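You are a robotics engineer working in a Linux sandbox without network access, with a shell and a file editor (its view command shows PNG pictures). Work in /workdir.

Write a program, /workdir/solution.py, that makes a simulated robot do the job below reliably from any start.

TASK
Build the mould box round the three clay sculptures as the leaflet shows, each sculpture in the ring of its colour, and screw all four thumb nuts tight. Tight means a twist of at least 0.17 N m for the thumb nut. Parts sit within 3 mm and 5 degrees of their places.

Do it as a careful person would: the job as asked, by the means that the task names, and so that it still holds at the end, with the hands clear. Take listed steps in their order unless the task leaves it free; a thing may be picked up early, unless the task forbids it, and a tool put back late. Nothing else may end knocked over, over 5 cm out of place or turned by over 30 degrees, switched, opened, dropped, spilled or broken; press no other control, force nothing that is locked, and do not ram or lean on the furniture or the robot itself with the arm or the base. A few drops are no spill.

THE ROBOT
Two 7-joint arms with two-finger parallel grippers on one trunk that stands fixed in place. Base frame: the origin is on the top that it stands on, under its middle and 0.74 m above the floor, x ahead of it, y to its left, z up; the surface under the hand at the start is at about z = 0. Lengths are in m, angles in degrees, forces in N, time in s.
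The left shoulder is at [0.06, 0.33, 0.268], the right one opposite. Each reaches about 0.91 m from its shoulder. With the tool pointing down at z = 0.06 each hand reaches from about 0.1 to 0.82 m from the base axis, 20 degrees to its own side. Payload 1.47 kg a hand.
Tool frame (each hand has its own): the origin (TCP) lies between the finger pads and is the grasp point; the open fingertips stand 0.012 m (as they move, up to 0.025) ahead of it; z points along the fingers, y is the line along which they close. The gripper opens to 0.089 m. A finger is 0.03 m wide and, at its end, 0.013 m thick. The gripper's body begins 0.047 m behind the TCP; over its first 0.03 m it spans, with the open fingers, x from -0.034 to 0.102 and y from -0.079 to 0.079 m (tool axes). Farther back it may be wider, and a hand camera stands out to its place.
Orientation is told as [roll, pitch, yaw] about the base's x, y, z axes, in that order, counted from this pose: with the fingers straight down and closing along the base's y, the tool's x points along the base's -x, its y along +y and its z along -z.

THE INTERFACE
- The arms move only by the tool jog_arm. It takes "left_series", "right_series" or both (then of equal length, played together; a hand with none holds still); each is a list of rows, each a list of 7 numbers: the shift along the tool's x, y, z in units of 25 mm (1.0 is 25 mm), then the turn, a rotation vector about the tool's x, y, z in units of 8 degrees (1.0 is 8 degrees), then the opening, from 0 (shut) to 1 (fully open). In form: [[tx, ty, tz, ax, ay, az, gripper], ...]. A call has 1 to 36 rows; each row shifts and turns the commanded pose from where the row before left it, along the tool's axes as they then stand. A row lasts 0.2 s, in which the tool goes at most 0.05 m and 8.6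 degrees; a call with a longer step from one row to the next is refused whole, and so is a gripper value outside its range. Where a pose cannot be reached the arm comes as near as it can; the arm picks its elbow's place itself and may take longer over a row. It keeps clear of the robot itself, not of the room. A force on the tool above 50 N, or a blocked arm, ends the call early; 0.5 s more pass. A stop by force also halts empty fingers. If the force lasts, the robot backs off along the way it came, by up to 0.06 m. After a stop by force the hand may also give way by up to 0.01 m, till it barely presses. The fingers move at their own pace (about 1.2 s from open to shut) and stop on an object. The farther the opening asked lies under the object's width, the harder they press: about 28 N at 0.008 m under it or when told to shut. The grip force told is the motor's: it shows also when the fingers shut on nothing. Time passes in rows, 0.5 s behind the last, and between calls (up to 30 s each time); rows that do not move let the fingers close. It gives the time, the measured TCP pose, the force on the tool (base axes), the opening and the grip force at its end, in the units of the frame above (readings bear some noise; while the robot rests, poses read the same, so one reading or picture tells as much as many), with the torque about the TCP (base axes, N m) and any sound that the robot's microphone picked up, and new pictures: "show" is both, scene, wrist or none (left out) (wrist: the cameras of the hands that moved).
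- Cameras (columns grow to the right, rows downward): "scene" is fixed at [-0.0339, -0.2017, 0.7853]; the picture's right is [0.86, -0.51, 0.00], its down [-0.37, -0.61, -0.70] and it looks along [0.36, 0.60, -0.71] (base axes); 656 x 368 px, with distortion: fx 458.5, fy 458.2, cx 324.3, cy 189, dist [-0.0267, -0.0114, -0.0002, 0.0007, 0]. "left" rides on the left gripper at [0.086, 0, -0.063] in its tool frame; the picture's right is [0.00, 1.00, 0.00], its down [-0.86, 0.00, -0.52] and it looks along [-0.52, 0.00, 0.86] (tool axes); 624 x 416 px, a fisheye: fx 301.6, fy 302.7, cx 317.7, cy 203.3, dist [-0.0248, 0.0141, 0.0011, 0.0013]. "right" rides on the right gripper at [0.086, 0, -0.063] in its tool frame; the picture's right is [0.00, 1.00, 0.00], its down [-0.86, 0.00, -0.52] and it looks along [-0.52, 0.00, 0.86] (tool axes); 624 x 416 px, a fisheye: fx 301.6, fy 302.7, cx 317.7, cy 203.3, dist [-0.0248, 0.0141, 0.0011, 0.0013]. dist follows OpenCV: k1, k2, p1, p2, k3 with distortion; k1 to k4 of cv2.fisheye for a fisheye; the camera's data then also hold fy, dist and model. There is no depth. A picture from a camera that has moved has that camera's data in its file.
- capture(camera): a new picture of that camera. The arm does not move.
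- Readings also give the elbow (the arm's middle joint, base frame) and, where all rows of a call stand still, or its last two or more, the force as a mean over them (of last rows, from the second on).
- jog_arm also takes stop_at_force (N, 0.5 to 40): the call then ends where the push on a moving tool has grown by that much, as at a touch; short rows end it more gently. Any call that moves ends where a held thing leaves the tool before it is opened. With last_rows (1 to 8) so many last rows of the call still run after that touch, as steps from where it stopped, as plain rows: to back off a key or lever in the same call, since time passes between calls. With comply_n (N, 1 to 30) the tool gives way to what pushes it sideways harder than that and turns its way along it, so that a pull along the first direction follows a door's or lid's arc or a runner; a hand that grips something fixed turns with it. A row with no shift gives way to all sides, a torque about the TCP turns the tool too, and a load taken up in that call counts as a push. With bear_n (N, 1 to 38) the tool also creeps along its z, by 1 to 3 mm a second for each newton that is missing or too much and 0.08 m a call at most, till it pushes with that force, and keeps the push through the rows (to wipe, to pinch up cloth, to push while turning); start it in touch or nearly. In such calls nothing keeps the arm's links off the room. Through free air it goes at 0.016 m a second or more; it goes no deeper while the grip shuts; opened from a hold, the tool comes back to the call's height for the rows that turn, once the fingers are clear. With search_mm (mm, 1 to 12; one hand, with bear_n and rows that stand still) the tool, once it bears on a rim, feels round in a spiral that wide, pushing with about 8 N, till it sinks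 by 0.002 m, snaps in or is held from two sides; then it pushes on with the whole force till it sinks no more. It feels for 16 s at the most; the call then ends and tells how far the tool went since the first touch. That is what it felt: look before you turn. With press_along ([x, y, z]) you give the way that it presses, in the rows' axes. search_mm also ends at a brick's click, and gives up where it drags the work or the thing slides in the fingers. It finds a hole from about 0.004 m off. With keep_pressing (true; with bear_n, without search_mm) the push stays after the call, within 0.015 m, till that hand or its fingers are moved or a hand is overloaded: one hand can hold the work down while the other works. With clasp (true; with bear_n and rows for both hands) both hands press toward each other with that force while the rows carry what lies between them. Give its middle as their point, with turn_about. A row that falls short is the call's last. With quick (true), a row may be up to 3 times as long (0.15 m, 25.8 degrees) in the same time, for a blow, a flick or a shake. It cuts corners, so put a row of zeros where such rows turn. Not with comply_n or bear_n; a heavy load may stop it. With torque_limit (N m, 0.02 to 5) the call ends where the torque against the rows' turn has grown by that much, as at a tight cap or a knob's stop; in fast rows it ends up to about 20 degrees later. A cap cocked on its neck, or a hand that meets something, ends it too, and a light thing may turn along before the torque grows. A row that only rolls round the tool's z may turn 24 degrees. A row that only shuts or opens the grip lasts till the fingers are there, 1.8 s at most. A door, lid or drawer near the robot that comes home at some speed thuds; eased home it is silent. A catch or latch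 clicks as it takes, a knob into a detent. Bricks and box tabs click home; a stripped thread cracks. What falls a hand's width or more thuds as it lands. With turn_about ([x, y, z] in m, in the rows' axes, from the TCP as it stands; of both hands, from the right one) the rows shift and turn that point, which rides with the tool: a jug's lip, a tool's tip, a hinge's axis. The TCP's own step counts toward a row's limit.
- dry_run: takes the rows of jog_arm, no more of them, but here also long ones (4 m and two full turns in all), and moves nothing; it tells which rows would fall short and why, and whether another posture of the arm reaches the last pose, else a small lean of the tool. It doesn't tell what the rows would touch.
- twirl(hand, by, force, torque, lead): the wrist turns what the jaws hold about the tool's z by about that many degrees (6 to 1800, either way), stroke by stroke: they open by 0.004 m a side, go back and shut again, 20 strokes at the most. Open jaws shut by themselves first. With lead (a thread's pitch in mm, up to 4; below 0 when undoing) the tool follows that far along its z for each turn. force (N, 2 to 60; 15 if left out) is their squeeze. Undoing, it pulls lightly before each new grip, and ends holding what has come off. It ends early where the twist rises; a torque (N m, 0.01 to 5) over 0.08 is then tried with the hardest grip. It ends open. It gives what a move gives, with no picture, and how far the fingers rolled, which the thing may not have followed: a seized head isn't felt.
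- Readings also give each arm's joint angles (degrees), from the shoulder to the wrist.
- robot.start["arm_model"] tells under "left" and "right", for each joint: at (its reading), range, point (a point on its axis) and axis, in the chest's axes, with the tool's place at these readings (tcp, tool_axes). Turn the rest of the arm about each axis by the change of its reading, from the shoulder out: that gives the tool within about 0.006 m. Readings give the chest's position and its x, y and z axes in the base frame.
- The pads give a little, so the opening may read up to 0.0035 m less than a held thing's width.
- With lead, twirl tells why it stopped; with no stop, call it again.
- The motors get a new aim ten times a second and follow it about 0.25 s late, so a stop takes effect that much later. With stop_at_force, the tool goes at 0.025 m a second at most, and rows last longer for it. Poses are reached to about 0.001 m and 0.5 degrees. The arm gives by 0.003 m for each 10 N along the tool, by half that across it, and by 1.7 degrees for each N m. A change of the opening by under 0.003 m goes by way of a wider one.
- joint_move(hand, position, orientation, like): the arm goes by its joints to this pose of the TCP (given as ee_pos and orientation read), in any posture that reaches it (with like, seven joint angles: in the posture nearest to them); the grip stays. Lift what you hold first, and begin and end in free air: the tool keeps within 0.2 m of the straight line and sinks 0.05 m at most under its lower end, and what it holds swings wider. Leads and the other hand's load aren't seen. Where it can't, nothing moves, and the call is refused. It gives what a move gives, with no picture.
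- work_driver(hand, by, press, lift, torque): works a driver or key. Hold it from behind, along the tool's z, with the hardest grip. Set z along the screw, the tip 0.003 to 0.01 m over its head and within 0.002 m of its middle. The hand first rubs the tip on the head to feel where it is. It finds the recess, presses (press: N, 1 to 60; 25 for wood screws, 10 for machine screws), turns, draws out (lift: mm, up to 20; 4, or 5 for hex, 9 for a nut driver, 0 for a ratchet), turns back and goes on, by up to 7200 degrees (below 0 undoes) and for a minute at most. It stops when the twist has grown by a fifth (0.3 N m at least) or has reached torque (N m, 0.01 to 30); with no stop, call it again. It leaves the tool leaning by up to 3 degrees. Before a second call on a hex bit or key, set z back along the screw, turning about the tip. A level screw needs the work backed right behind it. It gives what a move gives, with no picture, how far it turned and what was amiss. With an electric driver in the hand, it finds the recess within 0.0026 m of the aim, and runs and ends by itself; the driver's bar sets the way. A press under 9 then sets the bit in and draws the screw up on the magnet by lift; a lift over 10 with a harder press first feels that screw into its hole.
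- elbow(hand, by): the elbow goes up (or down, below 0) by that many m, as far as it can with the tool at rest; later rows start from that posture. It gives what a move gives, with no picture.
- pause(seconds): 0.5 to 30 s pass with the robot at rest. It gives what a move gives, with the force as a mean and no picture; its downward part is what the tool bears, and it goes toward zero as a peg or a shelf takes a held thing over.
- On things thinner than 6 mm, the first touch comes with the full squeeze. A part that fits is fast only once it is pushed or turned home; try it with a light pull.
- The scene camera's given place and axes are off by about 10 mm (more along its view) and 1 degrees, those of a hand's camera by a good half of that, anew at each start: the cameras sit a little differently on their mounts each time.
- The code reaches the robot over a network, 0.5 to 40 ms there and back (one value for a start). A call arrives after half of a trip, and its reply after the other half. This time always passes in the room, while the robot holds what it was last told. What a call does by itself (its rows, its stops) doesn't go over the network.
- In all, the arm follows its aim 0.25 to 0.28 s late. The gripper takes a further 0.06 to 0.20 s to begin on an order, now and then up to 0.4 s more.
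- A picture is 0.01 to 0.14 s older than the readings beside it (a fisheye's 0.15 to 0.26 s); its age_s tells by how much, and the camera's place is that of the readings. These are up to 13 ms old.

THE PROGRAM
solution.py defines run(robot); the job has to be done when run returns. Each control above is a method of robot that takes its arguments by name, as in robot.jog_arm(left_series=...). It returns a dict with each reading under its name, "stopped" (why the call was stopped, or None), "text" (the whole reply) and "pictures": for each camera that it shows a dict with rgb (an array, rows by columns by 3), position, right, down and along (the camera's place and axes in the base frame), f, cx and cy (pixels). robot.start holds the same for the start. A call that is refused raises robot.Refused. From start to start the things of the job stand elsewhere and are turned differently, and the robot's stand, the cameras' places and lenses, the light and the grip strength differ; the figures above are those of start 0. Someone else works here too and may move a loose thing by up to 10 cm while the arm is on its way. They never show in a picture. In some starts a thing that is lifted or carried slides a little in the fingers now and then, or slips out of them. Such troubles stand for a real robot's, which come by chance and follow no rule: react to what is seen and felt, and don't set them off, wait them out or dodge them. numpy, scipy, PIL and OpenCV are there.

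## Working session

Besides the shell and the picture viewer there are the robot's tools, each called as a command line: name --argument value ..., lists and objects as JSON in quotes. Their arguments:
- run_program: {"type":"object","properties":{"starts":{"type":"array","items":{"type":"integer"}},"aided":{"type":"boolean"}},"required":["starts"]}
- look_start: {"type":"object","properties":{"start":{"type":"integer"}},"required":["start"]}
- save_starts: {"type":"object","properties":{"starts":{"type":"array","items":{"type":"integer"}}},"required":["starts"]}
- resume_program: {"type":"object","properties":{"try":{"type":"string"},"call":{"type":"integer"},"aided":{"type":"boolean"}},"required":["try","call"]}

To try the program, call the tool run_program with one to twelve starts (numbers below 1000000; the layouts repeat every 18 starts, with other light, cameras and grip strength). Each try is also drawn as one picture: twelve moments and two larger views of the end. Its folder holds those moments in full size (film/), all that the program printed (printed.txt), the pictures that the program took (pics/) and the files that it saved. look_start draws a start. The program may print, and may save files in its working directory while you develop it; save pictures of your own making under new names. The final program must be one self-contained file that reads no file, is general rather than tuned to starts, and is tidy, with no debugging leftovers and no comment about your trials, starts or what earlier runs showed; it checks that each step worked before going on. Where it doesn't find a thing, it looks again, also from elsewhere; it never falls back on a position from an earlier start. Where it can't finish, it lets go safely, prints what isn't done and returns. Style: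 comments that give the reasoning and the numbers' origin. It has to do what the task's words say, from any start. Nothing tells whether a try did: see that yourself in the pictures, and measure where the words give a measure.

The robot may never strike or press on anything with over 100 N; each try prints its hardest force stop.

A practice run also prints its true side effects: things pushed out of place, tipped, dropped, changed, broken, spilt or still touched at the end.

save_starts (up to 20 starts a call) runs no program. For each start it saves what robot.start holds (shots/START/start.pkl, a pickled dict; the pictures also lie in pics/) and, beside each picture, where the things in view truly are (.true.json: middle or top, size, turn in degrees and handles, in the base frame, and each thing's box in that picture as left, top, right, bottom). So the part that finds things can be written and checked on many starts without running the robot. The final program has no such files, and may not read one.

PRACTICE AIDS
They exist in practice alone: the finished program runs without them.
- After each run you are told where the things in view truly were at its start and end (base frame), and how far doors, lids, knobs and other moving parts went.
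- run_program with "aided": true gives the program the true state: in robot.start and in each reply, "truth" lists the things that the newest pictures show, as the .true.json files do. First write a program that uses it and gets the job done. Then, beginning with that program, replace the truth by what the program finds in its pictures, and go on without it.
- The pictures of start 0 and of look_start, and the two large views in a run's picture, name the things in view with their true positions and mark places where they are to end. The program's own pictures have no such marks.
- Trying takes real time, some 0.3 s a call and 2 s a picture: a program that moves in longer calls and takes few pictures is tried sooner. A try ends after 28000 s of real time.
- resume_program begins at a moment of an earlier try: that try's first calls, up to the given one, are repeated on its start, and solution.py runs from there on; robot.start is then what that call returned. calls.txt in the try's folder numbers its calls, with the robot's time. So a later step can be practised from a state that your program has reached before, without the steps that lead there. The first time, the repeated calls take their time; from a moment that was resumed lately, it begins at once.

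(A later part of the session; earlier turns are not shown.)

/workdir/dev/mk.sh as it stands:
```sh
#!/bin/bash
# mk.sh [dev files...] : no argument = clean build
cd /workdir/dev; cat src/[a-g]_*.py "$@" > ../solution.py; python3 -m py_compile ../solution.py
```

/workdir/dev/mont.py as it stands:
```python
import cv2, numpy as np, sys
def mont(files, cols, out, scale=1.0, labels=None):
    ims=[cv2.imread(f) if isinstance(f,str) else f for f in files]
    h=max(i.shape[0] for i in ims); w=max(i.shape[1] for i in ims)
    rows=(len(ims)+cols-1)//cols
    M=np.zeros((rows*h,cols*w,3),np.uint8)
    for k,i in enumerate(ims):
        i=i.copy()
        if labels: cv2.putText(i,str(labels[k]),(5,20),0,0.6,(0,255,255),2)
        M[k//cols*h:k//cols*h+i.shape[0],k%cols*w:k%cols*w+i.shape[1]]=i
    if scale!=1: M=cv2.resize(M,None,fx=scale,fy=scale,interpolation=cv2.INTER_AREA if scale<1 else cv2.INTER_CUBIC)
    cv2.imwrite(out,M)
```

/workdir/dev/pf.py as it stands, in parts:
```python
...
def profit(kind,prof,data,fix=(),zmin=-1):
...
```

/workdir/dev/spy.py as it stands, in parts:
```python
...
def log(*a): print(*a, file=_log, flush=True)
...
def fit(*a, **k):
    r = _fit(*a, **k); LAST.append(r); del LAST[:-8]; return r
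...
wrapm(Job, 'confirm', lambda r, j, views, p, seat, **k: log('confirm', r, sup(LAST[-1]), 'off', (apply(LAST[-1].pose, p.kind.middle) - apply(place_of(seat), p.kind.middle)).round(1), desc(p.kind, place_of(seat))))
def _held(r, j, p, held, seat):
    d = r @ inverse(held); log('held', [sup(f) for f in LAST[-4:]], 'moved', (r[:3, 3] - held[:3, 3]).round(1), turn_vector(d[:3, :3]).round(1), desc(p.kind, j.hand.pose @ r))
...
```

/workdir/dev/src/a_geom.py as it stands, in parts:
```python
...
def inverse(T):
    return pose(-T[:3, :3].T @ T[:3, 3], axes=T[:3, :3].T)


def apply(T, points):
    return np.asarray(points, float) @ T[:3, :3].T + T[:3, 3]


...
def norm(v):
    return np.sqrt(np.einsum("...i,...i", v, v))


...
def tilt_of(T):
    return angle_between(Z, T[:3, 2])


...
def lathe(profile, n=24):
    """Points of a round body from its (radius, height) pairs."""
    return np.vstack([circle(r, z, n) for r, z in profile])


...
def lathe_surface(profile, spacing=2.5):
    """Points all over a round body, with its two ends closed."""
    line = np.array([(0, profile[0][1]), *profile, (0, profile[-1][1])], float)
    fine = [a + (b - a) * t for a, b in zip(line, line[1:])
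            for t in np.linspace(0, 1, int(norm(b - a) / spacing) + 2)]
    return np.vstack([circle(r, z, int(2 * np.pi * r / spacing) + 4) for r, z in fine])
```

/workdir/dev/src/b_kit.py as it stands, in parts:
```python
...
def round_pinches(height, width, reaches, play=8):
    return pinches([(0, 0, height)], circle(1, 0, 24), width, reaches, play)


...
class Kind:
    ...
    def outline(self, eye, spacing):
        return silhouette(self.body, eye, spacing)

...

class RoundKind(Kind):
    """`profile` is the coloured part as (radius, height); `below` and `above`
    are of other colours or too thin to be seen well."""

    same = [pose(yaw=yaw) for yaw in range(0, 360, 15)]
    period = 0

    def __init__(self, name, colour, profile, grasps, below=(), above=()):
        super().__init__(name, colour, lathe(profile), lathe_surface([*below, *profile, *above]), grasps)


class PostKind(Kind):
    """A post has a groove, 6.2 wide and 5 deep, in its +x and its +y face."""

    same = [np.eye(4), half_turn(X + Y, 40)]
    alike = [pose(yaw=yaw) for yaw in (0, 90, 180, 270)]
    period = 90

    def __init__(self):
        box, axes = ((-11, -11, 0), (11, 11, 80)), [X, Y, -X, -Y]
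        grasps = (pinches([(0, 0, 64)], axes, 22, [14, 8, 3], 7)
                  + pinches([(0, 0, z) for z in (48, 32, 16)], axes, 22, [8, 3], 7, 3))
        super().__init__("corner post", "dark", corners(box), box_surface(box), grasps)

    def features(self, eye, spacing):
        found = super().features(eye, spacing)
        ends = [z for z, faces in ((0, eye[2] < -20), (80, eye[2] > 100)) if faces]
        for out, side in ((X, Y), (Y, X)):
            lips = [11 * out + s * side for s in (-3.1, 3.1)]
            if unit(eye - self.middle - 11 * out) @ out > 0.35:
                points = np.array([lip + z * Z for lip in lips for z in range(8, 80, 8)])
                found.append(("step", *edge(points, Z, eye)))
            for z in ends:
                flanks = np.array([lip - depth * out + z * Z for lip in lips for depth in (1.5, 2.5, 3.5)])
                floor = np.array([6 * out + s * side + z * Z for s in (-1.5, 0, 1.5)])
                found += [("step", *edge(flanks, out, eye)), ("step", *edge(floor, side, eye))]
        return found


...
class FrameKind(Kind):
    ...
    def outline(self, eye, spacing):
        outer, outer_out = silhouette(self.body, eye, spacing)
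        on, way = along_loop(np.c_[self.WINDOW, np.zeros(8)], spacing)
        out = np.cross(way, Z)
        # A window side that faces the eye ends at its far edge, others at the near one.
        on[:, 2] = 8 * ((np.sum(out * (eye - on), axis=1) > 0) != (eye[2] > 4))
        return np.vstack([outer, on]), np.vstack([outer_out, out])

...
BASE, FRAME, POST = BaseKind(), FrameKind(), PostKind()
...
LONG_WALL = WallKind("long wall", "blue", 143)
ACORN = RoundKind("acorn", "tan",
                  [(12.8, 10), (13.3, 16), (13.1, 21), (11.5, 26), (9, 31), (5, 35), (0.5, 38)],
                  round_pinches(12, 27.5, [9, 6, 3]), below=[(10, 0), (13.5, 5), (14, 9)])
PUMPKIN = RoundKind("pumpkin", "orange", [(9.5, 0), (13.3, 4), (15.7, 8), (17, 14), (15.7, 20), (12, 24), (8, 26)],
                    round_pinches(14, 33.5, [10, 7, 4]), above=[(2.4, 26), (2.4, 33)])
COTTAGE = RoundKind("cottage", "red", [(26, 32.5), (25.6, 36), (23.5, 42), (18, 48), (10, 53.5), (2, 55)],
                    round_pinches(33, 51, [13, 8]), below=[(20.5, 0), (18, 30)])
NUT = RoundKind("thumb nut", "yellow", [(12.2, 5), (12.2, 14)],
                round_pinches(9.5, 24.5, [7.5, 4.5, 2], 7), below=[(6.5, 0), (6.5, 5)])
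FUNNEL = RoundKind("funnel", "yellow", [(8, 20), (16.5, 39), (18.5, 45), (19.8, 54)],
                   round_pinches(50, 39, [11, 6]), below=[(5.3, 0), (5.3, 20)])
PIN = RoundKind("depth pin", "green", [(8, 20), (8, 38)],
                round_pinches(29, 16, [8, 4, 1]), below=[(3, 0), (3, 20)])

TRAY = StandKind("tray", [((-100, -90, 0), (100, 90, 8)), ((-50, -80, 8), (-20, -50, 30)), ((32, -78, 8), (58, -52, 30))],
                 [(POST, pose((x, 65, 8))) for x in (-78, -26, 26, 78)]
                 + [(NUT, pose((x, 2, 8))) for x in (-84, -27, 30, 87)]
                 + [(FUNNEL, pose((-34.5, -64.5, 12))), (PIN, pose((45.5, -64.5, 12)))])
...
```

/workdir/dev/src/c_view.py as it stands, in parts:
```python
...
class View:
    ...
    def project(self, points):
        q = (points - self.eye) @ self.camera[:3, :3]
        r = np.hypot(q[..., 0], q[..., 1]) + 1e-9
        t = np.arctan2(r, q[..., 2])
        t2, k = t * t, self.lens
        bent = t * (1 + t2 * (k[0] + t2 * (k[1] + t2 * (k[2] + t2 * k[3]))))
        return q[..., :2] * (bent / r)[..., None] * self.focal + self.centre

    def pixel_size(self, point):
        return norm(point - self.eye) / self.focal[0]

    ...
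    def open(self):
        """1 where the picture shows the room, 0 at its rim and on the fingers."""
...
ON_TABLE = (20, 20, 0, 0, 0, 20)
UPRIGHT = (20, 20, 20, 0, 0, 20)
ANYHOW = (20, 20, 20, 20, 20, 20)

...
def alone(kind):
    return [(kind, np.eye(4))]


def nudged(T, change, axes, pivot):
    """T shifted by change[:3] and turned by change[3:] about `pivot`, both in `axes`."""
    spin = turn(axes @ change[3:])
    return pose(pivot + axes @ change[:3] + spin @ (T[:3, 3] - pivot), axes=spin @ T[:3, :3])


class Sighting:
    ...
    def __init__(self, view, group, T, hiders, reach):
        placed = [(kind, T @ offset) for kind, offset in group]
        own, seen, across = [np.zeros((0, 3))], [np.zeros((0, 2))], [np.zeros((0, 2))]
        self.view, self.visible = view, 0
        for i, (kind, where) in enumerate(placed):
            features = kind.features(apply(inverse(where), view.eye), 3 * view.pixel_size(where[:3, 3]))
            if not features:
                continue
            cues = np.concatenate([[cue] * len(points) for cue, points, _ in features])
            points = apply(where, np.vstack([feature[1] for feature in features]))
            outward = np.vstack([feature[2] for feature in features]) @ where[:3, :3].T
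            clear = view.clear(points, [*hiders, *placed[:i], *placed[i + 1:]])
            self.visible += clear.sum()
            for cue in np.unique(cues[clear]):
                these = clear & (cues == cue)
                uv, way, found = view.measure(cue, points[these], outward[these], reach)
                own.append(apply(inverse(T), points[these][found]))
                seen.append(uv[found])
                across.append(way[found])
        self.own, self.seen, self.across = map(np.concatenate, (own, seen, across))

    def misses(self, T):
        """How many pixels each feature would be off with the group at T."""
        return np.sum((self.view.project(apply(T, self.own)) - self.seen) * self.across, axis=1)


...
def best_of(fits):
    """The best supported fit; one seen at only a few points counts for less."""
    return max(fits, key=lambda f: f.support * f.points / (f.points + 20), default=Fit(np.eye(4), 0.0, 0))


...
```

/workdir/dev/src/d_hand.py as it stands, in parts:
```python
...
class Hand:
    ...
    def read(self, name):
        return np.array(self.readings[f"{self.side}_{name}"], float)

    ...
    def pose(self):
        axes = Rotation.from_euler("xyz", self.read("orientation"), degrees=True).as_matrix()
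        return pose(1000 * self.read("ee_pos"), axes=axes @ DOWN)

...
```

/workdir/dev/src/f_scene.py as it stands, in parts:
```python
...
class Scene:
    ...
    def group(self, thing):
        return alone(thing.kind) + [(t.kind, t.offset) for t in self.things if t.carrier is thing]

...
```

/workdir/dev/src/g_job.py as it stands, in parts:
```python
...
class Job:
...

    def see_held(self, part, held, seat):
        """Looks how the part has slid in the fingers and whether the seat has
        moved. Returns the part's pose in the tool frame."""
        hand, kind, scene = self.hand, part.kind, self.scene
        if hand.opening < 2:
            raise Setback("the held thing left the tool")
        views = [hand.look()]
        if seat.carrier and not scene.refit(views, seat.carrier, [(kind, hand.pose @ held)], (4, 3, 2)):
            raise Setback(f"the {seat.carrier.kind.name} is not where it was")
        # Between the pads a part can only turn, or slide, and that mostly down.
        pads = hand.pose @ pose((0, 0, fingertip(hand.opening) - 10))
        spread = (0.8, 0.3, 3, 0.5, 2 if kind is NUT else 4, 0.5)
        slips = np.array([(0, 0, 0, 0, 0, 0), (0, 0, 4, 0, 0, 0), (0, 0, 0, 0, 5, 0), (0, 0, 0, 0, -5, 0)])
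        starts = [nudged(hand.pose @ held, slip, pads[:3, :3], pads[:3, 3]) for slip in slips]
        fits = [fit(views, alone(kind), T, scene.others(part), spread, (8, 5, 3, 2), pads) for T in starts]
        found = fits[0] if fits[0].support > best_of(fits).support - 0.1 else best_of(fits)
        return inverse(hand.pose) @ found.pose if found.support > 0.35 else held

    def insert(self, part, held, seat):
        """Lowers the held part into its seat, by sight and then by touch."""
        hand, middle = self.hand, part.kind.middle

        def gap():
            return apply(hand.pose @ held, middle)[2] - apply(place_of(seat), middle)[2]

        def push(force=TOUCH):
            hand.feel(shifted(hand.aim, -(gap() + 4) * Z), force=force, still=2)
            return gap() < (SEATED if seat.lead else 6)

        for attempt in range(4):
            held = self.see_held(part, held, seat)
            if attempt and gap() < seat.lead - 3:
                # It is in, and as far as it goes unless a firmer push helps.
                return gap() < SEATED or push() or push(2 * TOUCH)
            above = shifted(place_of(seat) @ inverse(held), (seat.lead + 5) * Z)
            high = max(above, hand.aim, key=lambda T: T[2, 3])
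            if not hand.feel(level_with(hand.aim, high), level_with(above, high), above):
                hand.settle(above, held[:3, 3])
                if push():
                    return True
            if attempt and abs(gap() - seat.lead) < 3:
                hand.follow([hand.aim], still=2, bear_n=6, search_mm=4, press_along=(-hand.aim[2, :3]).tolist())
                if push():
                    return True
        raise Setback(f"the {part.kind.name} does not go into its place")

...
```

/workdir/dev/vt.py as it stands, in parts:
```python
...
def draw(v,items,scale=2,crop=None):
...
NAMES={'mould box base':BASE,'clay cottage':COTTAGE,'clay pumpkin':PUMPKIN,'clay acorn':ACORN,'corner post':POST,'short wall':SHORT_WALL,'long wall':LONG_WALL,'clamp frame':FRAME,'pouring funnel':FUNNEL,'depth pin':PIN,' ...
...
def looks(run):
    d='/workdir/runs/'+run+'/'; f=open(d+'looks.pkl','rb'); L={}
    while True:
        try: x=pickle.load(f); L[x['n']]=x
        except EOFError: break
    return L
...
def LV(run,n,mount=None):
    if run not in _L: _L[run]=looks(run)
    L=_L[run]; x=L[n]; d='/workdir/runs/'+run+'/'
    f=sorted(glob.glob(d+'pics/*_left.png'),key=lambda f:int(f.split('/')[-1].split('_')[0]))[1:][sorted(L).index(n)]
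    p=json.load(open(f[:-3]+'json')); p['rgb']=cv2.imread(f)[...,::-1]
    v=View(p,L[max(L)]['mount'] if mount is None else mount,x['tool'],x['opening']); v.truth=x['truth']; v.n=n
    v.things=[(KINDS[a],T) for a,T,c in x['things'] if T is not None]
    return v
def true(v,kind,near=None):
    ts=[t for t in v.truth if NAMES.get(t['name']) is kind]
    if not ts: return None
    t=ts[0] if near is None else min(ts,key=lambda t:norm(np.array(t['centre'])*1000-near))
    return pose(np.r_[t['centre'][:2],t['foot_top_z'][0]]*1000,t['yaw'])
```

run_program --starts '[3,6]' --aided true

```text
start 3: the program ran to its end; ended at 256 s after 142 calls; force stops 0; side effects: none; picture: runs/014_start3/film.png
truly, at the start (base frame, m): mould box base middle [0.292, 0.422, 0.057], turned -87.0 degrees; clay cottage middle [0.151, 0.262, 0.028], turned -56.0 degrees; clay pumpkin middle [0.167, 0.185, 0.017], turned -62.0 degrees; clay acorn middle [0.215, 0.117, 0.019], turned -77.0 degrees; corner post middle [0.413, 0.268, 0.048], turned -90.0 degrees; corner post middle [0.413, 0.216, 0.048], turned -90.0 degrees; corner post middle [0.413, 0.164, 0.048], turned -90.0 degrees; corner post middle [0.413, 0.112, 0.048], turned -90.0 degrees; short wall middle [0.175, 0.644, 0.045], turned -69.0 degrees; short wall middle [0.215, 0.659, 0.045], turned -69.0 degrees; long wall middle [0.254, 0.674, 0.045], turned -69.0 degrees; long wall middle [0.293, 0.689, 0.045], turned -69.0 degrees; clamp frame middle [0.456, 0.671, 0.018], turned -84.0 degrees; pouring funnel middle [0.283, 0.225, 0.039], turned -90.0 degrees; depth pin middle [0.283, 0.145, 0.031], turned -90.0 degrees; thumb nut middle [0.35, 0.274, 0.015], turned -90.0 degrees
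truly, at the end (base frame, m): mould box base middle [0.292, 0.422, 0.057], turned -87.0 degrees; clay cottage middle [0.151, 0.262, 0.028], turned -56.0 degrees; clay pumpkin middle [0.167, 0.185, 0.017], turned -62.0 degrees; clay acorn middle [0.215, 0.117, 0.019], turned -77.0 degrees; corner post middle [0.413, 0.268, 0.048], turned -90.0 degrees; corner post middle [0.413, 0.216, 0.048], turned -90.0 degrees; corner post middle [0.413, 0.164, 0.048], turned -90.0 degrees; short wall middle [0.175, 0.644, 0.045], turned -69.0 degrees; short wall middle [0.215, 0.659, 0.045], turned -69.0 degrees; long wall middle [0.254, 0.674, 0.045], turned -69.0 degrees; long wall middle [0.293, 0.689, 0.045], turned -69.0 degrees; clamp frame middle [0.456, 0.671, 0.018], turned -84.0 degrees; pouring funnel middle [0.283, 0.225, 0.039], turned -90.0 degrees; depth pin middle [0.283, 0.145, 0.031], turned -90.0 degrees; thumb nut middle [0.35, 0.274, 0.015], turned -90.0 degrees; thumb nut middle [0.35, 0.218, 0.015], turned -90.0 degrees

start 6: the program ran to its end; ended at 227 s after 128 calls; force stops 0; side effects: none; picture: runs/014_start6/film.png
truly, at the start (base frame, m): mould box base middle [0.286, 0.415, 0.057], turned -95.0 degrees; clay cottage middle [0.142, 0.244, 0.028], turned -89.0 degrees; clay pumpkin middle [0.225, 0.269, 0.017], turned -84.0 degrees; clay acorn middle [0.207, 0.103, 0.019], turned -71.0 degrees; corner post middle [0.413, 0.268, 0.048], turned -90.0 degrees; corner post middle [0.413, 0.216, 0.048], turned -90.0 degrees; corner post middle [0.413, 0.164, 0.048], turned -90.0 degrees; corner post middle [0.413, 0.112, 0.048], turned -90.0 degrees; short wall middle [0.15, 0.675, 0.045], turned -111.0 degrees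; short wall middle [0.189, 0.66, 0.045], turned -111.0 degrees; long wall middle [0.228, 0.645, 0.045], turned -111.0 degrees; long wall middle [0.268, 0.63, 0.045], turned -111.0 degrees; clamp frame middle [0.441, 0.713, 0.018], turned -111.0 degrees; pouring funnel middle [0.283, 0.225, 0.039], turned -90.0 degrees; depth pin middle [0.283, 0.145, 0.031], turned -90.0 degrees; thumb nut middle [0.35, 0.274, 0.015], turned -90.0 degrees
truly, at the end (base frame, m): mould box base middle [0.286, 0.415, 0.057], turned -95.0 degrees; clay cottage middle [0.142, 0.244, 0.028], turned -89.0 degrees; clay pumpkin middle [0.225, 0.269, 0.017], turned -84.0 degrees; clay acorn middle [0.207, 0.103, 0.019], turned -71.0 degrees; corner post middle [0.413, 0.268, 0.048], turned -90.0 degrees; corner post middle [0.413, 0.216, 0.048], turned -90.0 degrees; corner post middle [0.413, 0.164, 0.048], turned -90.0 degrees; corner post middle [0.413, 0.112, 0.048], turned -90.0 degrees; short wall middle [0.15, 0.675, 0.045], turned -111.0 degrees; short wall middle [0.189, 0.66, 0.045], turned -111.0 degrees; long wall middle [0.228, 0.645, 0.045], turned -111.0 degrees; long wall middle [0.268, 0.63, 0.045], turned -111.0 degrees; clamp frame middle [0.441, 0.713, 0.018], turned -111.0 degrees; pouring funnel middle [0.283, 0.225, 0.039], turned -90.0 degrees; depth pin middle [0.283, 0.145, 0.031], turned -90.0 degrees; thumb nut middle [0.35, 0.274, 0.015], turned -90.0 degrees
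```

```bash
cd /workdir/dev; for s in 3 6; do grep -E "MEAS|refit|STOP|SETB|mount" ../runs/014_start$s/log.txt | cut -c1-150 | grep -v "tray"; done; cat > t7.py <<'E'
from vt import *
import re
def meas(run):
    out=[]; kind=None
    for l in open(f'../runs/{run}/log.txt'):
        if l.startswith('MEAS'): kind=[k for k in NAMES.values() if k.name in l][0]
        m=re.match(r'  #(\d+) capture',l)
        if m and kind: out.append((kind,int(m[1])))
    return out
if __name__=='__main__':
  rows=[]; run='014_start3'
  for kind in (ACORN,PUMPKIN,COTTAGE,FUNNEL,PIN,NUT):
    ns=[n for k,n in meas(run) if k is kind][:4]
    for n in ns+[ns[0]]*(4-len(ns)):
        v=LV(run,n); T=true(v,kind); m=apply(T,kind.middle); h=int(kind.size*.5/v.pixel_size(m))
        rows.append(cv2.resize(draw(v,[(alone(kind),T)],max(2,130//h),(m,h)),(260,260),interpolation=cv2.INTER_AREA))
  mont([rows[4*j+i] for i in range(4) for j in range(6)],6,'../v/a.png')
E
python3 t7.py
```

```text
refit True 0.97/2263 base [291.6 422.1  57. ] yaw -87.3 tilt 0.0 | err [-0.4  0.1  0. ] yaw -87.0 tilt 0
mount [-4.68 -7.06  4.24] [ 0.67 -0.04  0.34]
MEAS acorn [ 264.  -54.   28. -140.    0.    0.    0.]
refit True 0.61/59 acorn [214.9 116.7  19. ] yaw 0.5 tilt 0.0 | err [-0.1 -0.3  0. ] yaw -77.0 tilt 0
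MEAS acorn [ 264.  -54.   28. -275.    0.    0.    0.]
refit True 0.63/59 acorn [215.2 117.   19. ] yaw 0.6 tilt 0.0 | err [ 0.2 -0.   0. ] yaw -77.0 tilt 0
MEAS acorn [265. -54.  34. -65.   7.   3.   0.]
refit True 0.61/57 acorn [214.9 116.5  19. ] yaw 0.5 tilt 0.0 | err [-0.1 -0.5  0. ] yaw -77.0 tilt 0
MEAS pumpkin [ 185.  -55.   31. -218.    9.   12.    0.]
refit True 0.89/70 pumpkin [167.3 184.9  16.5] yaw -2.7 tilt 0.0 | err [ 0.3 -0.1 -0.5] yaw -62.0 tilt 0
MEAS pumpkin [183. -55.  31. -53.  12.   9.   0.]
refit True 0.80/59 pumpkin [167.  184.8  16.5] yaw -2.7 tilt 0.0 | err [-0.  -0.2 -0.5] yaw -62.0 tilt 0
MEAS pumpkin [ 185.  -53.   34. -145.   -9.   12.    0.]
refit True 0.90/70 pumpkin [167.1 184.9  16.5] yaw -2.3 tilt 0.0 | err [ 0.1 -0.1 -0.5] yaw -62.0 tilt 0
MEAS cottage [ 118.  -38.   41. -187.    4.   30.    0.]
refit False 0.44/114 cottage [150.7 261.4  27.5] yaw 0.3 tilt 0.0 | err [-0.3 -0.6 -0.5] yaw -56.0 tilt 0
SETBACK the cottage is not where it was
MEAS cottage [123. -39.  43. -21.  16.  42.   0.]
refit True 0.67/73 cottage [150.1 261.3  27.5] yaw 0.4 tilt 0.0 | err [-0.9 -0.7 -0.5] yaw -56.0 tilt 0
MEAS depth pin [ 291.  -40.   58. -185.    0.    0.    0.]
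refit True 0.80/45 depth pin [283.1 145.1  31. ] yaw -89.7 tilt 0.0 | err [0.1 0.1 0. ] yaw -90.0 tilt 0
MEAS depth pin [ 290.  -40.   58. -110.    0.    0.    0.]
refit True 0.76/45 depth pin [282.  144.8  31. ] yaw -90.2 tilt 0.0 | err [-1.  -0.2  0. ] yaw -90.0 tilt 0
MEAS depth pin [ 289.  -40.   58. -260.    0.    0.    0.]
refit True 0.67/45 depth pin [282.8 144.8  31. ] yaw -90.0 tilt 0.0 | err [-0.2 -0.2  0. ] yaw -90.0 tilt 0
MEAS funnel [ 247.  -25.   75. -185.    0.    0.    0.]
refit True 0.77/93 funnel [282.8 225.4  39. ] yaw -89.9 tilt 0.0 | err [-0.2  0.4  0. ] yaw -90.0 tilt 0
MEAS funnel [ 246.  -25.   75. -110.    0.    0.    0.]
refit True 0.75/95 funnel [283.2 225.3  39. ] yaw -90.0 tilt 0.0 | err [0.2 0.3 0. ] yaw -90.0 tilt 0
MEAS funnel [ 247.  -25.   75. -260.    0.    0.    0.]
refit True 0.84/94 funnel [282.7 225.1  39. ] yaw -90.0 tilt 0.0 | err [-0.3  0.1  0. ] yaw -90.0 tilt 0
MEAS thumb nut [ 291.  -11.   40. -154.    7.  -13.    0.]
refit True 0.63/46 thumb nut [349.5 273.9  15. ] yaw -89.9 tilt 0.0 | err [-0.5 -0.1  0. ] yaw -90.0 tilt 0
MEAS thumb nut [ 293.  -11.   38. -319.    5.   -6.    0.]
refit True 0.92/50 thumb nut [349.8 274.6  15. ] yaw -90.1 tilt 0.0 | err [-0.2  0.6  0. ] yaw -90.0 tilt 0
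MEAS thumb nut [293. -11.  38. -35.  -4.  -6.   0.]
refit True 0.88/50 thumb nut [350.  274.2  15. ] yaw -90.5 tilt 0.0 | err [0.  0.2 0. ] yaw -90.0 tilt 0
refit True 0.96/2262 base [285.9 415.8  57. ] yaw -94.9 tilt 0.0 | err [-0.1  0.8 -0. ] yaw -95.0 tilt 0
mount [-1.81 -1.12  1.13] [ 0.1  0.3 -0.1]
MEAS acorn [ 271.  -57.   28. -171.    0.    0.    0.]
refit True 0.69/58 acorn [206.7 103.1  19. ] yaw 27.1 tilt 0.0 | err [-0.3  0.1  0. ] yaw -71.0 tilt 0
MEAS acorn [ 270.  -57.   28. -261.    0.    0.    0.]
refit True 0.62/58 acorn [207.  103.5  19. ] yaw 27.0 tilt 0.0 | err [-0.   0.5  0. ] yaw -71.0 tilt 0
MEAS acorn [270. -57.  28. -96.   0.   0.   0.]
refit True 0.64/58 acorn [206.8 103.4  19. ] yaw 27.1 tilt 0.0 | err [-0.2  0.4  0. ] yaw -71.0 tilt 0
MEAS pumpkin [ 178.  -20.   31. -184.    1.    7.    0.]
refit True 0.81/63 pumpkin [224.6 269.   16.5] yaw 5.2 tilt 0.0 | err [-0.4  0.  -0.5] yaw -84.0 tilt 0
MEAS cottage [ 124.  -47.   46. -178.   -1.   22.    0.]
refit True 0.53/99 cottage [141.7 243.8  27.5] yaw 1.8 tilt 0.0 | err [-0.3 -0.2 -0.5] yaw -89.0 tilt 0
MEAS cottage [128. -50.  42. -38.  33.  41.   0.]
refit True 0.71/73 cottage [141.7 243.8  27.5] yaw 1.5 tilt 0.0 | err [-0.3 -0.2 -0.5] yaw -89.0 tilt 0
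MEAS cottage [ 125.  -46.   40. -343.  -13.   43.    0.]
refit True 0.74/73 cottage [141.8 243.7  27.5] yaw 1.5 tilt 0.0 | err [-0.2 -0.3 -0.5] yaw -89.0 tilt 0
MEAS depth pin [ 290.  -40.   58. -185.    0.    0.    0.]
refit True 0.73/45 depth pin [283.2 145.2  31. ] yaw -89.9 tilt 0.0 | err [0.2 0.2 0. ] yaw -90.0 tilt 0
MEAS depth pin [ 290.  -40.   58. -110.    0.    0.    0.]
refit True 0.73/45 depth pin [282.1 145.1  31. ] yaw -90.2 tilt 0.0 | err [-0.9  0.1  0. ] yaw -90.0 tilt 0
MEAS depth pin [ 289.  -40.   58. -260.    0.    0.    0.]
refit True 0.71/45 depth pin [283.1 146.   31. ] yaw -90.4 tilt 0.0 | err [0.1 1.  0. ] yaw -90.0 tilt 0
MEAS funnel [ 247.  -25.   75. -185.    0.    0.    0.]
refit True 0.73/95 funnel [283.4 225.5  39. ] yaw -90.7 tilt 0.0 | err [0.4 0.5 0. ] yaw -90.0 tilt 0
MEAS funnel [ 247.  -25.   75. -111.    0.    0.    0.]
refit True 0.80/97 funnel [283.3 225.5  39. ] yaw -90.3 tilt 0.0 | err [0.3 0.5 0. ] yaw -90.0 tilt 0
MEAS funnel [ 247.  -25.   75. -260.    0.    0.    0.]
refit True 0.83/95 funnel [283.4 225.   39. ] yaw -90.2 tilt 0.0 | err [ 0.4 -0.   0. ] yaw -90.0 tilt 0
MEAS thumb nut [ 296.  -11.   40. -199.    0.    0.    0.]
refit True 0.78/49 thumb nut [350.  274.9  15. ] yaw -90.5 tilt 0.0 | err [-0.   0.9  0. ] yaw -90.0 tilt 0
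MEAS thumb nut [295. -11.  40. -20.   0.   0.   0.]
refit True 0.90/49 thumb nut [350.3 274.6  15. ] yaw -90.4 tilt 0.0 | err [0.3 0.6 0. ] yaw -90.0 tilt 0
```

View /workdir/v/a.png

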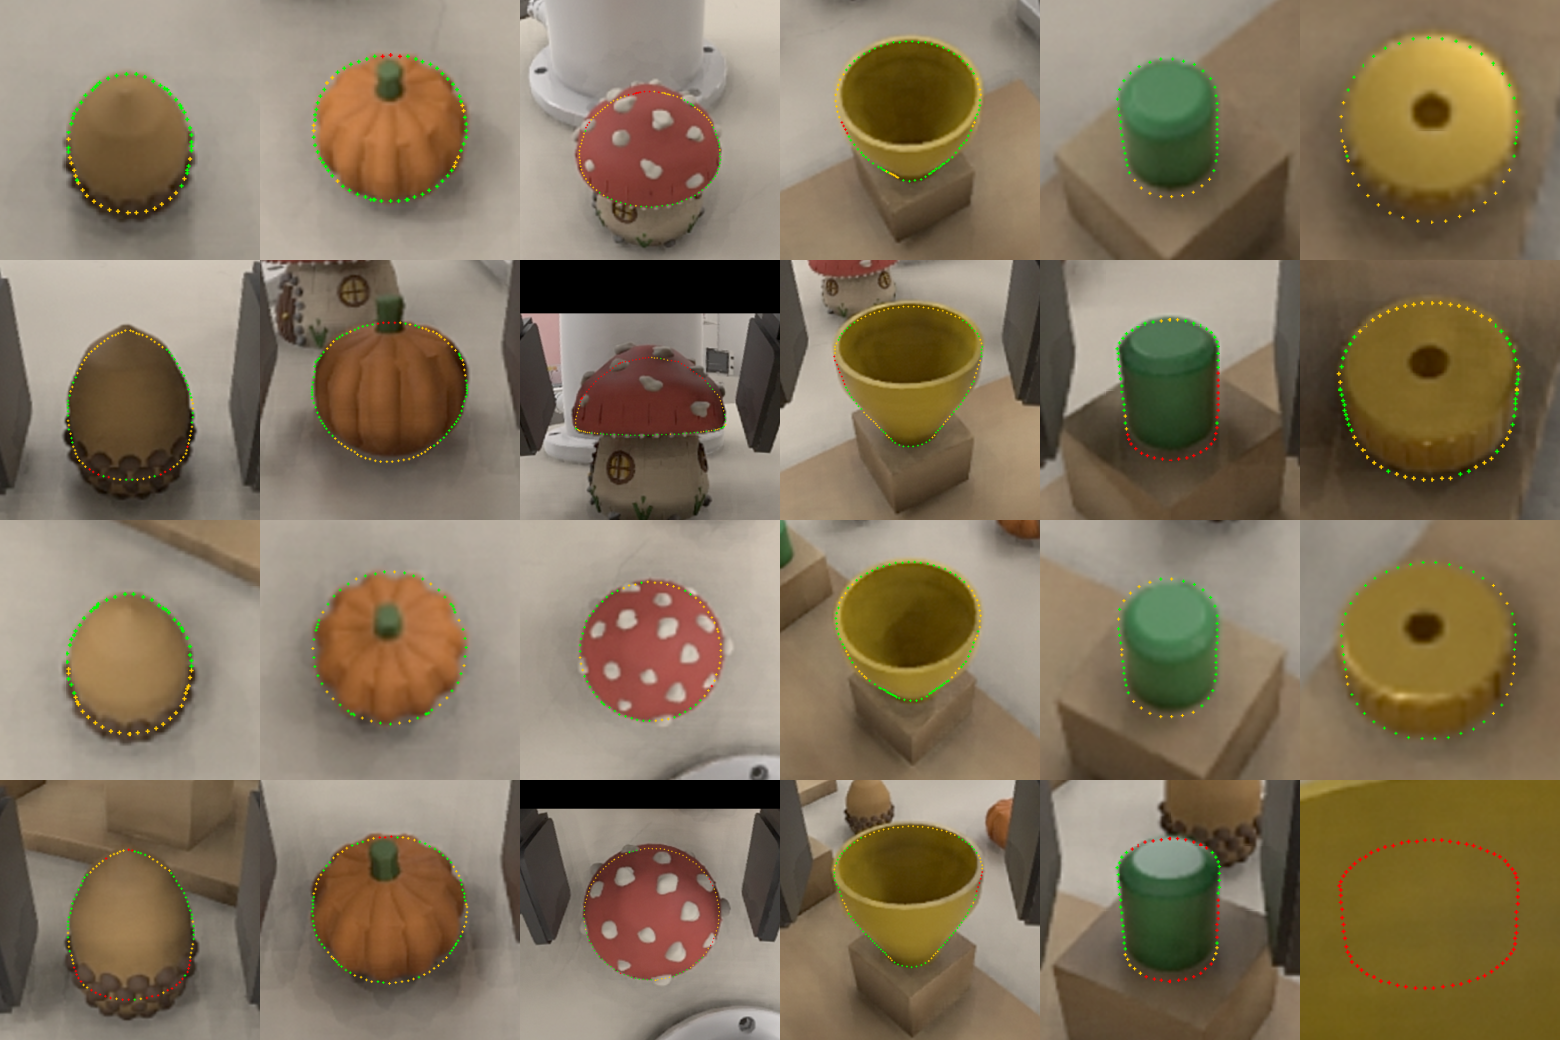

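```bash
cd /workdir/dev; cat > pf2.py <<'E'
from pf import *
from t7 import meas
def g(kind):
    out=[]
    for run in ('014_start3','014_start6'):
        for k,n in meas(run):
            if k is kind:
                v=LV(run,n); T=true(v,kind,v.tool[:3,3])
                if T is not None and norm((T[:3,3]-v.tool[:3,3])[:2])<40: out.append((v,T,(run,tuple(T[:3,3].round()))))
    return out
profit(ACORN,[(12.8,12),(13.3,17),(13,22),(11.5,27),(9,31),(5,35.3),(0.5,38)],g(ACORN),fix=(1,3,5,7,9,11,12),zmin=14)
profit(PUMPKIN,[(9.5, 1), (13.3, 4), (15.7, 8), (16.6, 14), (15.7, 20), (12, 24), (8, 26)],g(PUMPKIN),fix=(0,3,5,7,9,11,12))
profit(COTTAGE,[(26, 32.5), (25.6, 36), (23.5, 42), (18, 48), (10, 53.5), (2, 55)],g(COTTAGE),fix=(3,5,7,8,10))
profit(FUNNEL,[(7.5, 21), (13,31), (17, 41), (19, 48), (20, 54)],g(FUNNEL),fix=(3,5,7))
profit(PIN,[(7,22),(8,24),(8,36.5),(6.5,38)],g(PIN))
profit(NUT,[(11.5,5),(12.2,6),(12.2,13),(11.5,14)],g(NUT))
E
time python3 pf2.py
```

```text
acorn 12 med 0.38 [(13.7, 12.0), (13.4, 17.0), (12.8, 22.0), (10.9, 27.0), (9.3, 31.0), (5.9, 35.3), (0.5, 38.0)] [-0.  -0.2 -0.5  0.3]
pumpkin 8 med 0.47 [(9.5, 1.5), (12.3, 4.0), (15.5, 8.0), (16.8, 14.0), (15.7, 20.0), (12.9, 24.1), (8.0, 26.4)] [ 0.3 -0.2 -0.2 -0. ]
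cottage 10 med 0.45 [(25.9, 32.6), (25.9, 36.0), (24.5, 42.0), (20.6, 48.0), (9.1, 57.6), (2.0, 55.0)] [-0.1 -0.7 -0.1 -0.4]
funnel 12 med 0.46 [(7.6, 19.0), (12.8, 31.0), (17.8, 42.2), (18.1, 48.0), (18.3, 55.5)] [-0.1  0.2  0.1  0.5]
depth pin 12 med 0.35 [(7.3, 21.0), (7.4, 24.5), (7.8, 37.3), (6.1, 39.3)] [-0.3  0.3 -0.1  0.5]
thumb nut 9 med 0.39 [(11.8, 5.9), (11.9, 7.2), (11.8, 13.4), (11.5, 15.3)] [-0.4  0.3 -0.1  0.5]
real	0m13.633s
user	0m18.218s
sys	0m1.670s
```

```bash
cd /workdir/dev; cat > pf3.py <<'E'
from vt import *
from t7 import meas
for run in ('014_start3','014_start6'):
    for kind in (ACORN,PUMPKIN,COTTAGE,FUNNEL,PIN,NUT):
        vs=[LV(run,n) for k,n in meas(run) if k is kind]; T=true(vs[0],kind,vs[0].tool[:3,3])
        r=[]
        for V_ in (vs,vs[::2],vs[1::2]):
            f=fit(V_,alone(kind),T,[(a,b) for a,b in vs[0].things if a is not kind and a is not TRAY],(3,3,3,0,0,0),(5,3,2)); r.append(f'{(f.pose-T)[:3,3].round(1)} {f.support:.2f}')
        print(run,kind.name,*r,sep='  ')
    L=looks(run); vs=[LV(run,n) for n in sorted(L)[:7]]
    B=[T for k,T in LV(run,max(L)).things if k is BASE][0]
    for n in sorted(L)[7:]:
        v=LV(run,n); f=fit([v],alone(BASE),B,[(a,b) for a,b in v.things if a is not BASE],(3,3,3,0,0,1),(4,3,2))
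        if f.points>200: print('  base',n,round(norm(v.eye-B[:3,3])),(f.pose-B)[:3,3].round(1),round(f.support,2),f.points)
E
python3 pf3.py
```

```text
014_start3  acorn  [ 0.  -0.2  0.7] 0.55  [ 0.  -0.2  0.5] 0.62  [ 0.1 -0.2  0.8] 0.53
014_start3  pumpkin  [ 0.3 -0.1  0.7] 0.77  [ 0.1 -0.1 -0.1] 0.84  [ 0.3 -0.1  0.7] 0.76
014_start3  cottage  [-0.1 -0.2  0.1] 0.41  [ 0.2 -0.8  0.9] 0.54  [-0.3 -0.1  0.1] 0.37
014_start3  funnel  [-0.1  0.2  0.2] 0.68  [-0.3  0.3 -0.2] 0.77  [-0.1  0.1  0.6] 0.68
014_start3  depth pin  [-0.2  0.4 -0.3] 0.64  [-0.2  0.3 -0.8] 0.76  [-0.3  0.4 -0.1] 0.54
014_start3  thumb nut  [-0.2  0.3  0.8] 0.82  [-0.3  0.4  0.2] 0.77  [-0.2  0.2  0.9] 0.81
  base 67 276 [ 0.6  1.2 -0.3] 0.9 266
  base 69 248 [0.6 3.7 0.4] 0.79 204
  base 74 317 [-0.1 -0.5  0.7] 0.92 383
  base 76 262 [ 0.7 -0.2  0.6] 0.94 222
  base 81 385 [-0.4  2.1 -0.3] 0.95 265
  base 83 362 [-0.8  3.1 -0.1] 0.9 209
  base 102 307 [-0.5  1.7 -0.4] 0.94 345
  base 104 283 [-0.6  1.9  0. ] 0.96 291
  base 116 338 [ 0.1  1.3 -0.1] 0.92 241
  base 123 267 [-1.2  0.6 -0.1] 0.94 359
  base 130 265 [-0.2  0.7  0.1] 0.89 405
014_start6  acorn  [-0.3  0.3  0.7] 0.57  [-0.2  0.3  0.1] 0.63  [-0.3  0.3  0.8] 0.56
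014_start6  pumpkin  [-1.1  0.4 -1.3] 0.87  [-1.1  0.4 -1.3] 0.87  [0. 0. 0.] 0.00
014_start6  cottage  [-0.1 -0.3  0.3] 0.50  [ 0.  -0.4  1.1] 0.70  [-0.  -0.2  0.1] 0.37
014_start6  funnel  [ 0.1  0.3 -0. ] 0.70  [ 0.1  0.4 -0.4] 0.80  [0.1 0.4 0.2] 0.66
014_start6  depth pin  [-0.2  0.3 -0.4] 0.61  [-0.1  0.5 -1. ] 0.71  [-0.3  0.2 -0.2] 0.48
014_start6  thumb nut  [-0.1  0.5  0.9] 0.84  [0.1 0.7 0.1] 0.81  [-0.2  0.4  0.9] 0.85
  base 25 417 [-0.1  1.7 -0.1] 0.9 268
  base 46 255 [-0.4  0.4 -0. ] 0.96 407
  base 53 295 [0.3 0.6 0.2] 0.94 290
  base 60 326 [ 0.1 -0.7  1.3] 0.93 400
  base 62 275 [-0.  -0.8  1. ] 0.9 329
  base 75 382 [-0.2  1.2  0.3] 0.96 216
  base 96 302 [-0.1  0.8 -0.1] 0.91 327
  base 98 279 [-0.5  1.2  0.2] 0.91 269
  base 110 330 [0.2 0.7 0.4] 0.92 245
  base 117 291 [-1.   0.5  0.3] 0.94 251
```

```bash
cd /workdir/dev; python3 - <<'E'
import re
s=open('src/b_kit.py').read()
a=s.index('class RoundKind'); b=s.index('class PostKind')
s=s[:a]+'''class RoundKind(Kind):
    """`profile` is the part that shows, as (radius, height); it has the kind's
    colour from the height `coloured` up. `below` and `above` are not looked for."""

    same = [pose(yaw=yaw) for yaw in range(0, 360, 15)]
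    period = 0

    def __init__(self, name, colour, profile, grasps, coloured=-1, below=(), above=()):
        super().__init__(name, colour, lathe(profile), lathe_surface([*below, *profile, *above]), grasps)
        self.coloured = coloured

    def features(self, eye, spacing):
        on, out = self.outline(eye, spacing)
        upper = on[:, 2] > self.coloured
        return [(self.colour, on[upper], out[upper]), ("step", on[~upper], out[~upper])]


'''+s[b:]
a=s.index('ACORN = RoundKind'); b=s.index('TRAY = StandKind')
s=s[:a]+'''ACORN = RoundKind("acorn", "tan",
                  [(10.5, 1), (13.2, 5), (14, 11), (13.4, 17), (12.8, 22), (11.2, 27), (9.2, 31),
                   (5.7, 35.3), (0.5, 38.3)], round_pinches(12, 27.5, [9, 6, 3]), coloured=15)
PUMPKIN = RoundKind("pumpkin", "orange",
                    [(9.5, 1.5), (12.4, 4), (15.5, 8), (16.8, 14), (15.7, 20), (12.8, 24), (8, 26.4)],
                    round_pinches(14, 33.5, [10, 7, 4]), below=[(9, 0)], above=[(2.4, 26), (2.4, 33)])
COTTAGE = RoundKind("cottage", "red", [(25.9, 32.6), (25.8, 36), (24.2, 42), (19.8, 48), (10, 55)],
                    round_pinches(33, 51, [13, 8]), below=[(20.5, 0), (18, 32)])
NUT = RoundKind("thumb nut", "yellow", [(11.8, 5.7), (12, 7), (12, 13.4), (11.5, 14.8)],
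                round_pinches(9.5, 24.5, [7.5, 4.5, 2], 7), below=[(6.5, 0), (6.5, 5)])
FUNNEL = RoundKind("funnel", "yellow", [(7.6, 19.5), (12.8, 31), (17.8, 42.2), (18.8, 48), (19.3, 54.8)],
                   round_pinches(50, 39, [11, 6]), below=[(5.3, 0), (5.3, 19)])
PIN = RoundKind("depth pin", "green", [(7.4, 21), (7.7, 24), (7.8, 37.2), (6.2, 39)],
                round_pinches(29, 16, [8, 4, 1]), below=[(3, 0), (3, 20)])

'''+s[b:]
open('src/b_kit.py','w').write(s)
s=open('src/c_view.py').read()
s=s.replace('''        self.view, self.visible = view, 0
''','''        self.view, self.visible = view, 0
        # Close up, the parts' own roughness (0.55 mm) is more than a pixel.
        self.grain = max(1, 0.55 / view.pixel_size(apply(T, group[0][0].middle)))
''').replace("outward[these], reach)","outward[these], reach * self.grain)")
s=s.replace('''        """How many pixels each feature would be off with the group at T."""
        return np.sum((self.view.project(apply(T, self.own)) - self.seen) * self.across, axis=1)''','''        """How many grains each feature would be off with the group at T."""
        return np.sum((self.view.project(apply(T, self.own)) - self.seen) * self.across, axis=1) / self.grain''')
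s=s.replace("            if not features:\n                continue\n","            features = [feature for feature in features if len(feature[1])]\n            if not features:\n                continue\n")
s=s.replace("UPRIGHT = (20, 20, 20, 0, 0, 20)\n","")
open('src/c_view.py','w').write(s)
E
cat > pf4.py <<'E'
from vt import *
from t7 import meas
def heldfit(v,kind,T0,hid,spread):
    pads=v.tool@pose((0,0,10))
    slips=np.array([(0,0,0,0,0,0),(0,0,4,0,0,0),(0,0,0,0,5,0),(0,0,0,0,-5,0)])
    fs=[fit([v],alone(kind),nudged(T0,s,pads[:3,:3],pads[:3,3]),hid,spread,(8,5,3,2),pads) for s in slips]
    return fs[0] if fs[0].support>best_of(fs).support-.1 else best_of(fs)
for kind in (ACORN,PUMPKIN,COTTAGE,FUNNEL,PIN,NUT):
  print(kind.name)
  for run in ('014_start3','014_start6'):
    vs=[LV(run,n) for k,n in meas(run) if k is kind]; T=true(vs[0],kind,vs[0].tool[:3,3]); hid=[(a,b) for a,b in vs[0].things if a is not kind and a is not TRAY]
    T=fit(vs,alone(kind),T,hid,(3,3,0,0,0,0),(5,3,2)).pose
    for v,w in zip(vs[::2],vs[1::2]):
        h=fit([v],alone(kind),T,hid,(4,4,0,0,0,2),(10,5,3,2)); f=heldfit(w,kind,T,hid,(.8,.3,3,.5,4,.5))
        print('  hover',(h.pose-T)[:2,3].round(1),round(h.support,2),' held',(f.pose-T)[:3,3].round(1),round(tilt_of(f.pose),1),round(f.support,2),f.points)
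E
python3 pf4.py
```

```text
acorn
  hover [-0.2 -0. ] 0.95  held [-0.1  0.   0.2] 0.9 0.88 112
  hover [0.2 0.2] 0.94  held [0.2 0.3 0.3] 0.3 0.89 114
  hover [ 0.  -0.4] 0.97  held [ 0.  -0.5  0.3] 0.8 0.92 100
  hover [ 0.  -0.2] 0.92  held [-0.5  0.5 -0.2] 0.6 0.94 107
  hover [0.4 0.2] 0.95  held [0.3 0.2 0. ] 0.2 0.91 108
  hover [ 0.1 -0. ] 0.95  held [-0.6 -0.3 -0.2] 0.3 0.96 105
pumpkin
  hover [ 0.  -0.3] 0.9  held [ 0.  -1.4  0.6] 1.7 0.95 107
  hover [-0.2  0.2] 0.84  held [0.1 0.  0.5] 0.0 0.85 99
  hover [-0.  0.] 0.91  held [ 1.5 -0.3  0.7] 1.5 0.94 107
  hover [ 0. -0.] 0.88  held [0. 0. 0.] 0.0 0.0 0
cottage
  hover [-0.1 -0.2] 0.52  held [ 0.3 -0.5  1.2] 2.0 0.59 134
  hover [-0.2 -0.1] 0.84  held [-0.7  0.9  1.8] 2.1 0.84 114
  hover [-0.   0.2] 0.86  held [ 0.3 -0.3  1.5] 2.1 0.74 136
  hover [-0.2 -0.2] 0.81  held [-0.2 -0.8  1. ] 1.0 0.83 114
  hover [-0.   0.1] 0.84  held [ 0.3 -0.1  1.5] 0.4 0.88 118
funnel
  hover [0.  0.3] 0.79  held [ 0.6 -0.4  0.5] 1.0 0.81 113
  hover [0.3 0.3] 0.83  held [0.2 0.3 0.5] 0.2 0.79 117
  hover [-0.1 -0.2] 0.86  held [-0.5 -0.9  0.8] 0.4 0.87 116
  hover [0.1 0.1] 0.77  held [ 0.4 -0.1 -0. ] 1.0 0.82 114
  hover [0.1 0.2] 0.85  held [0.5 1.  0.3] 0.8 0.84 116
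  hover [ 0.1 -0.5] 0.88  held [-0.8 -1.2  0.8] 0.7 0.88 116
depth pin
  hover [ 0.1 -0.1] 1.0  held [-0.5  0.4  0.3] 0.8 1.0 58
  hover [0.2 0.1] 1.0  held [0.7 0.  0.8] 0.8 0.71 59
  hover [ 0.1 -0.1] 1.0  held [-0.3 -0.3  0.3] 0.5 1.0 59
  hover [ 0.  -0.2] 1.0  held [-0.3  0.3 -0.1] 0.5 1.0 59
  hover [0.2 0.2] 1.0  held [ 0.3  0.2 -0.2] 0.6 0.8 59
  hover [-0. -0.] 0.95  held [-0.3 -0.5  0.3] 0.9 1.0 60
thumb nut
  hover [-0.6 -0.4] 0.73  held [1.  0.1 2. ] 1.5 1.0 72
  hover [-0.2  0.3] 0.92  held [0. 0. 0.] 0.0 0.0 0
  hover [0.2 0.1] 0.98  held [-0.4  0.9  0.8] 0.4 1.0 75
  hover [-0.1  0.4] 0.9  held [ 0.1 -0.1  0.8] 1.6 0.99 73
  hover [0.2 0.1] 0.9  held [-0.5  0.2  0.9] 0.3 1.0 73
```

```bash
cd /workdir/dev; python3 - <<'E'
s=open('src/g_job.py').read()
s=s.replace('''        return inverse(hand.pose) @ found.pose if found.support > 0.35 else held
''','''        seen = inverse(hand.pose) @ found.pose
        moved = norm(apply(seen, kind.surface[::9]) - apply(held, kind.surface[::9])).max()
        return seen if found.support > 0.35 and moved > least else held
''').replace("def see_held(self, part, held, seat):","def see_held(self, part, held, seat, least):").replace("held = self.see_held(part, held, seat)","held = self.see_held(part, held, seat, 0 if attempt else 2)")
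open('src/g_job.py','w').write(s)
s=open('spy.py').read()
s=s.replace("def _held(r, j, p, held, seat):","def _held(r, j, p, held, seat, *a):")
open('spy.py','w').write(s)
E
./mk.sh spy.py
```

```text
(no output)
```

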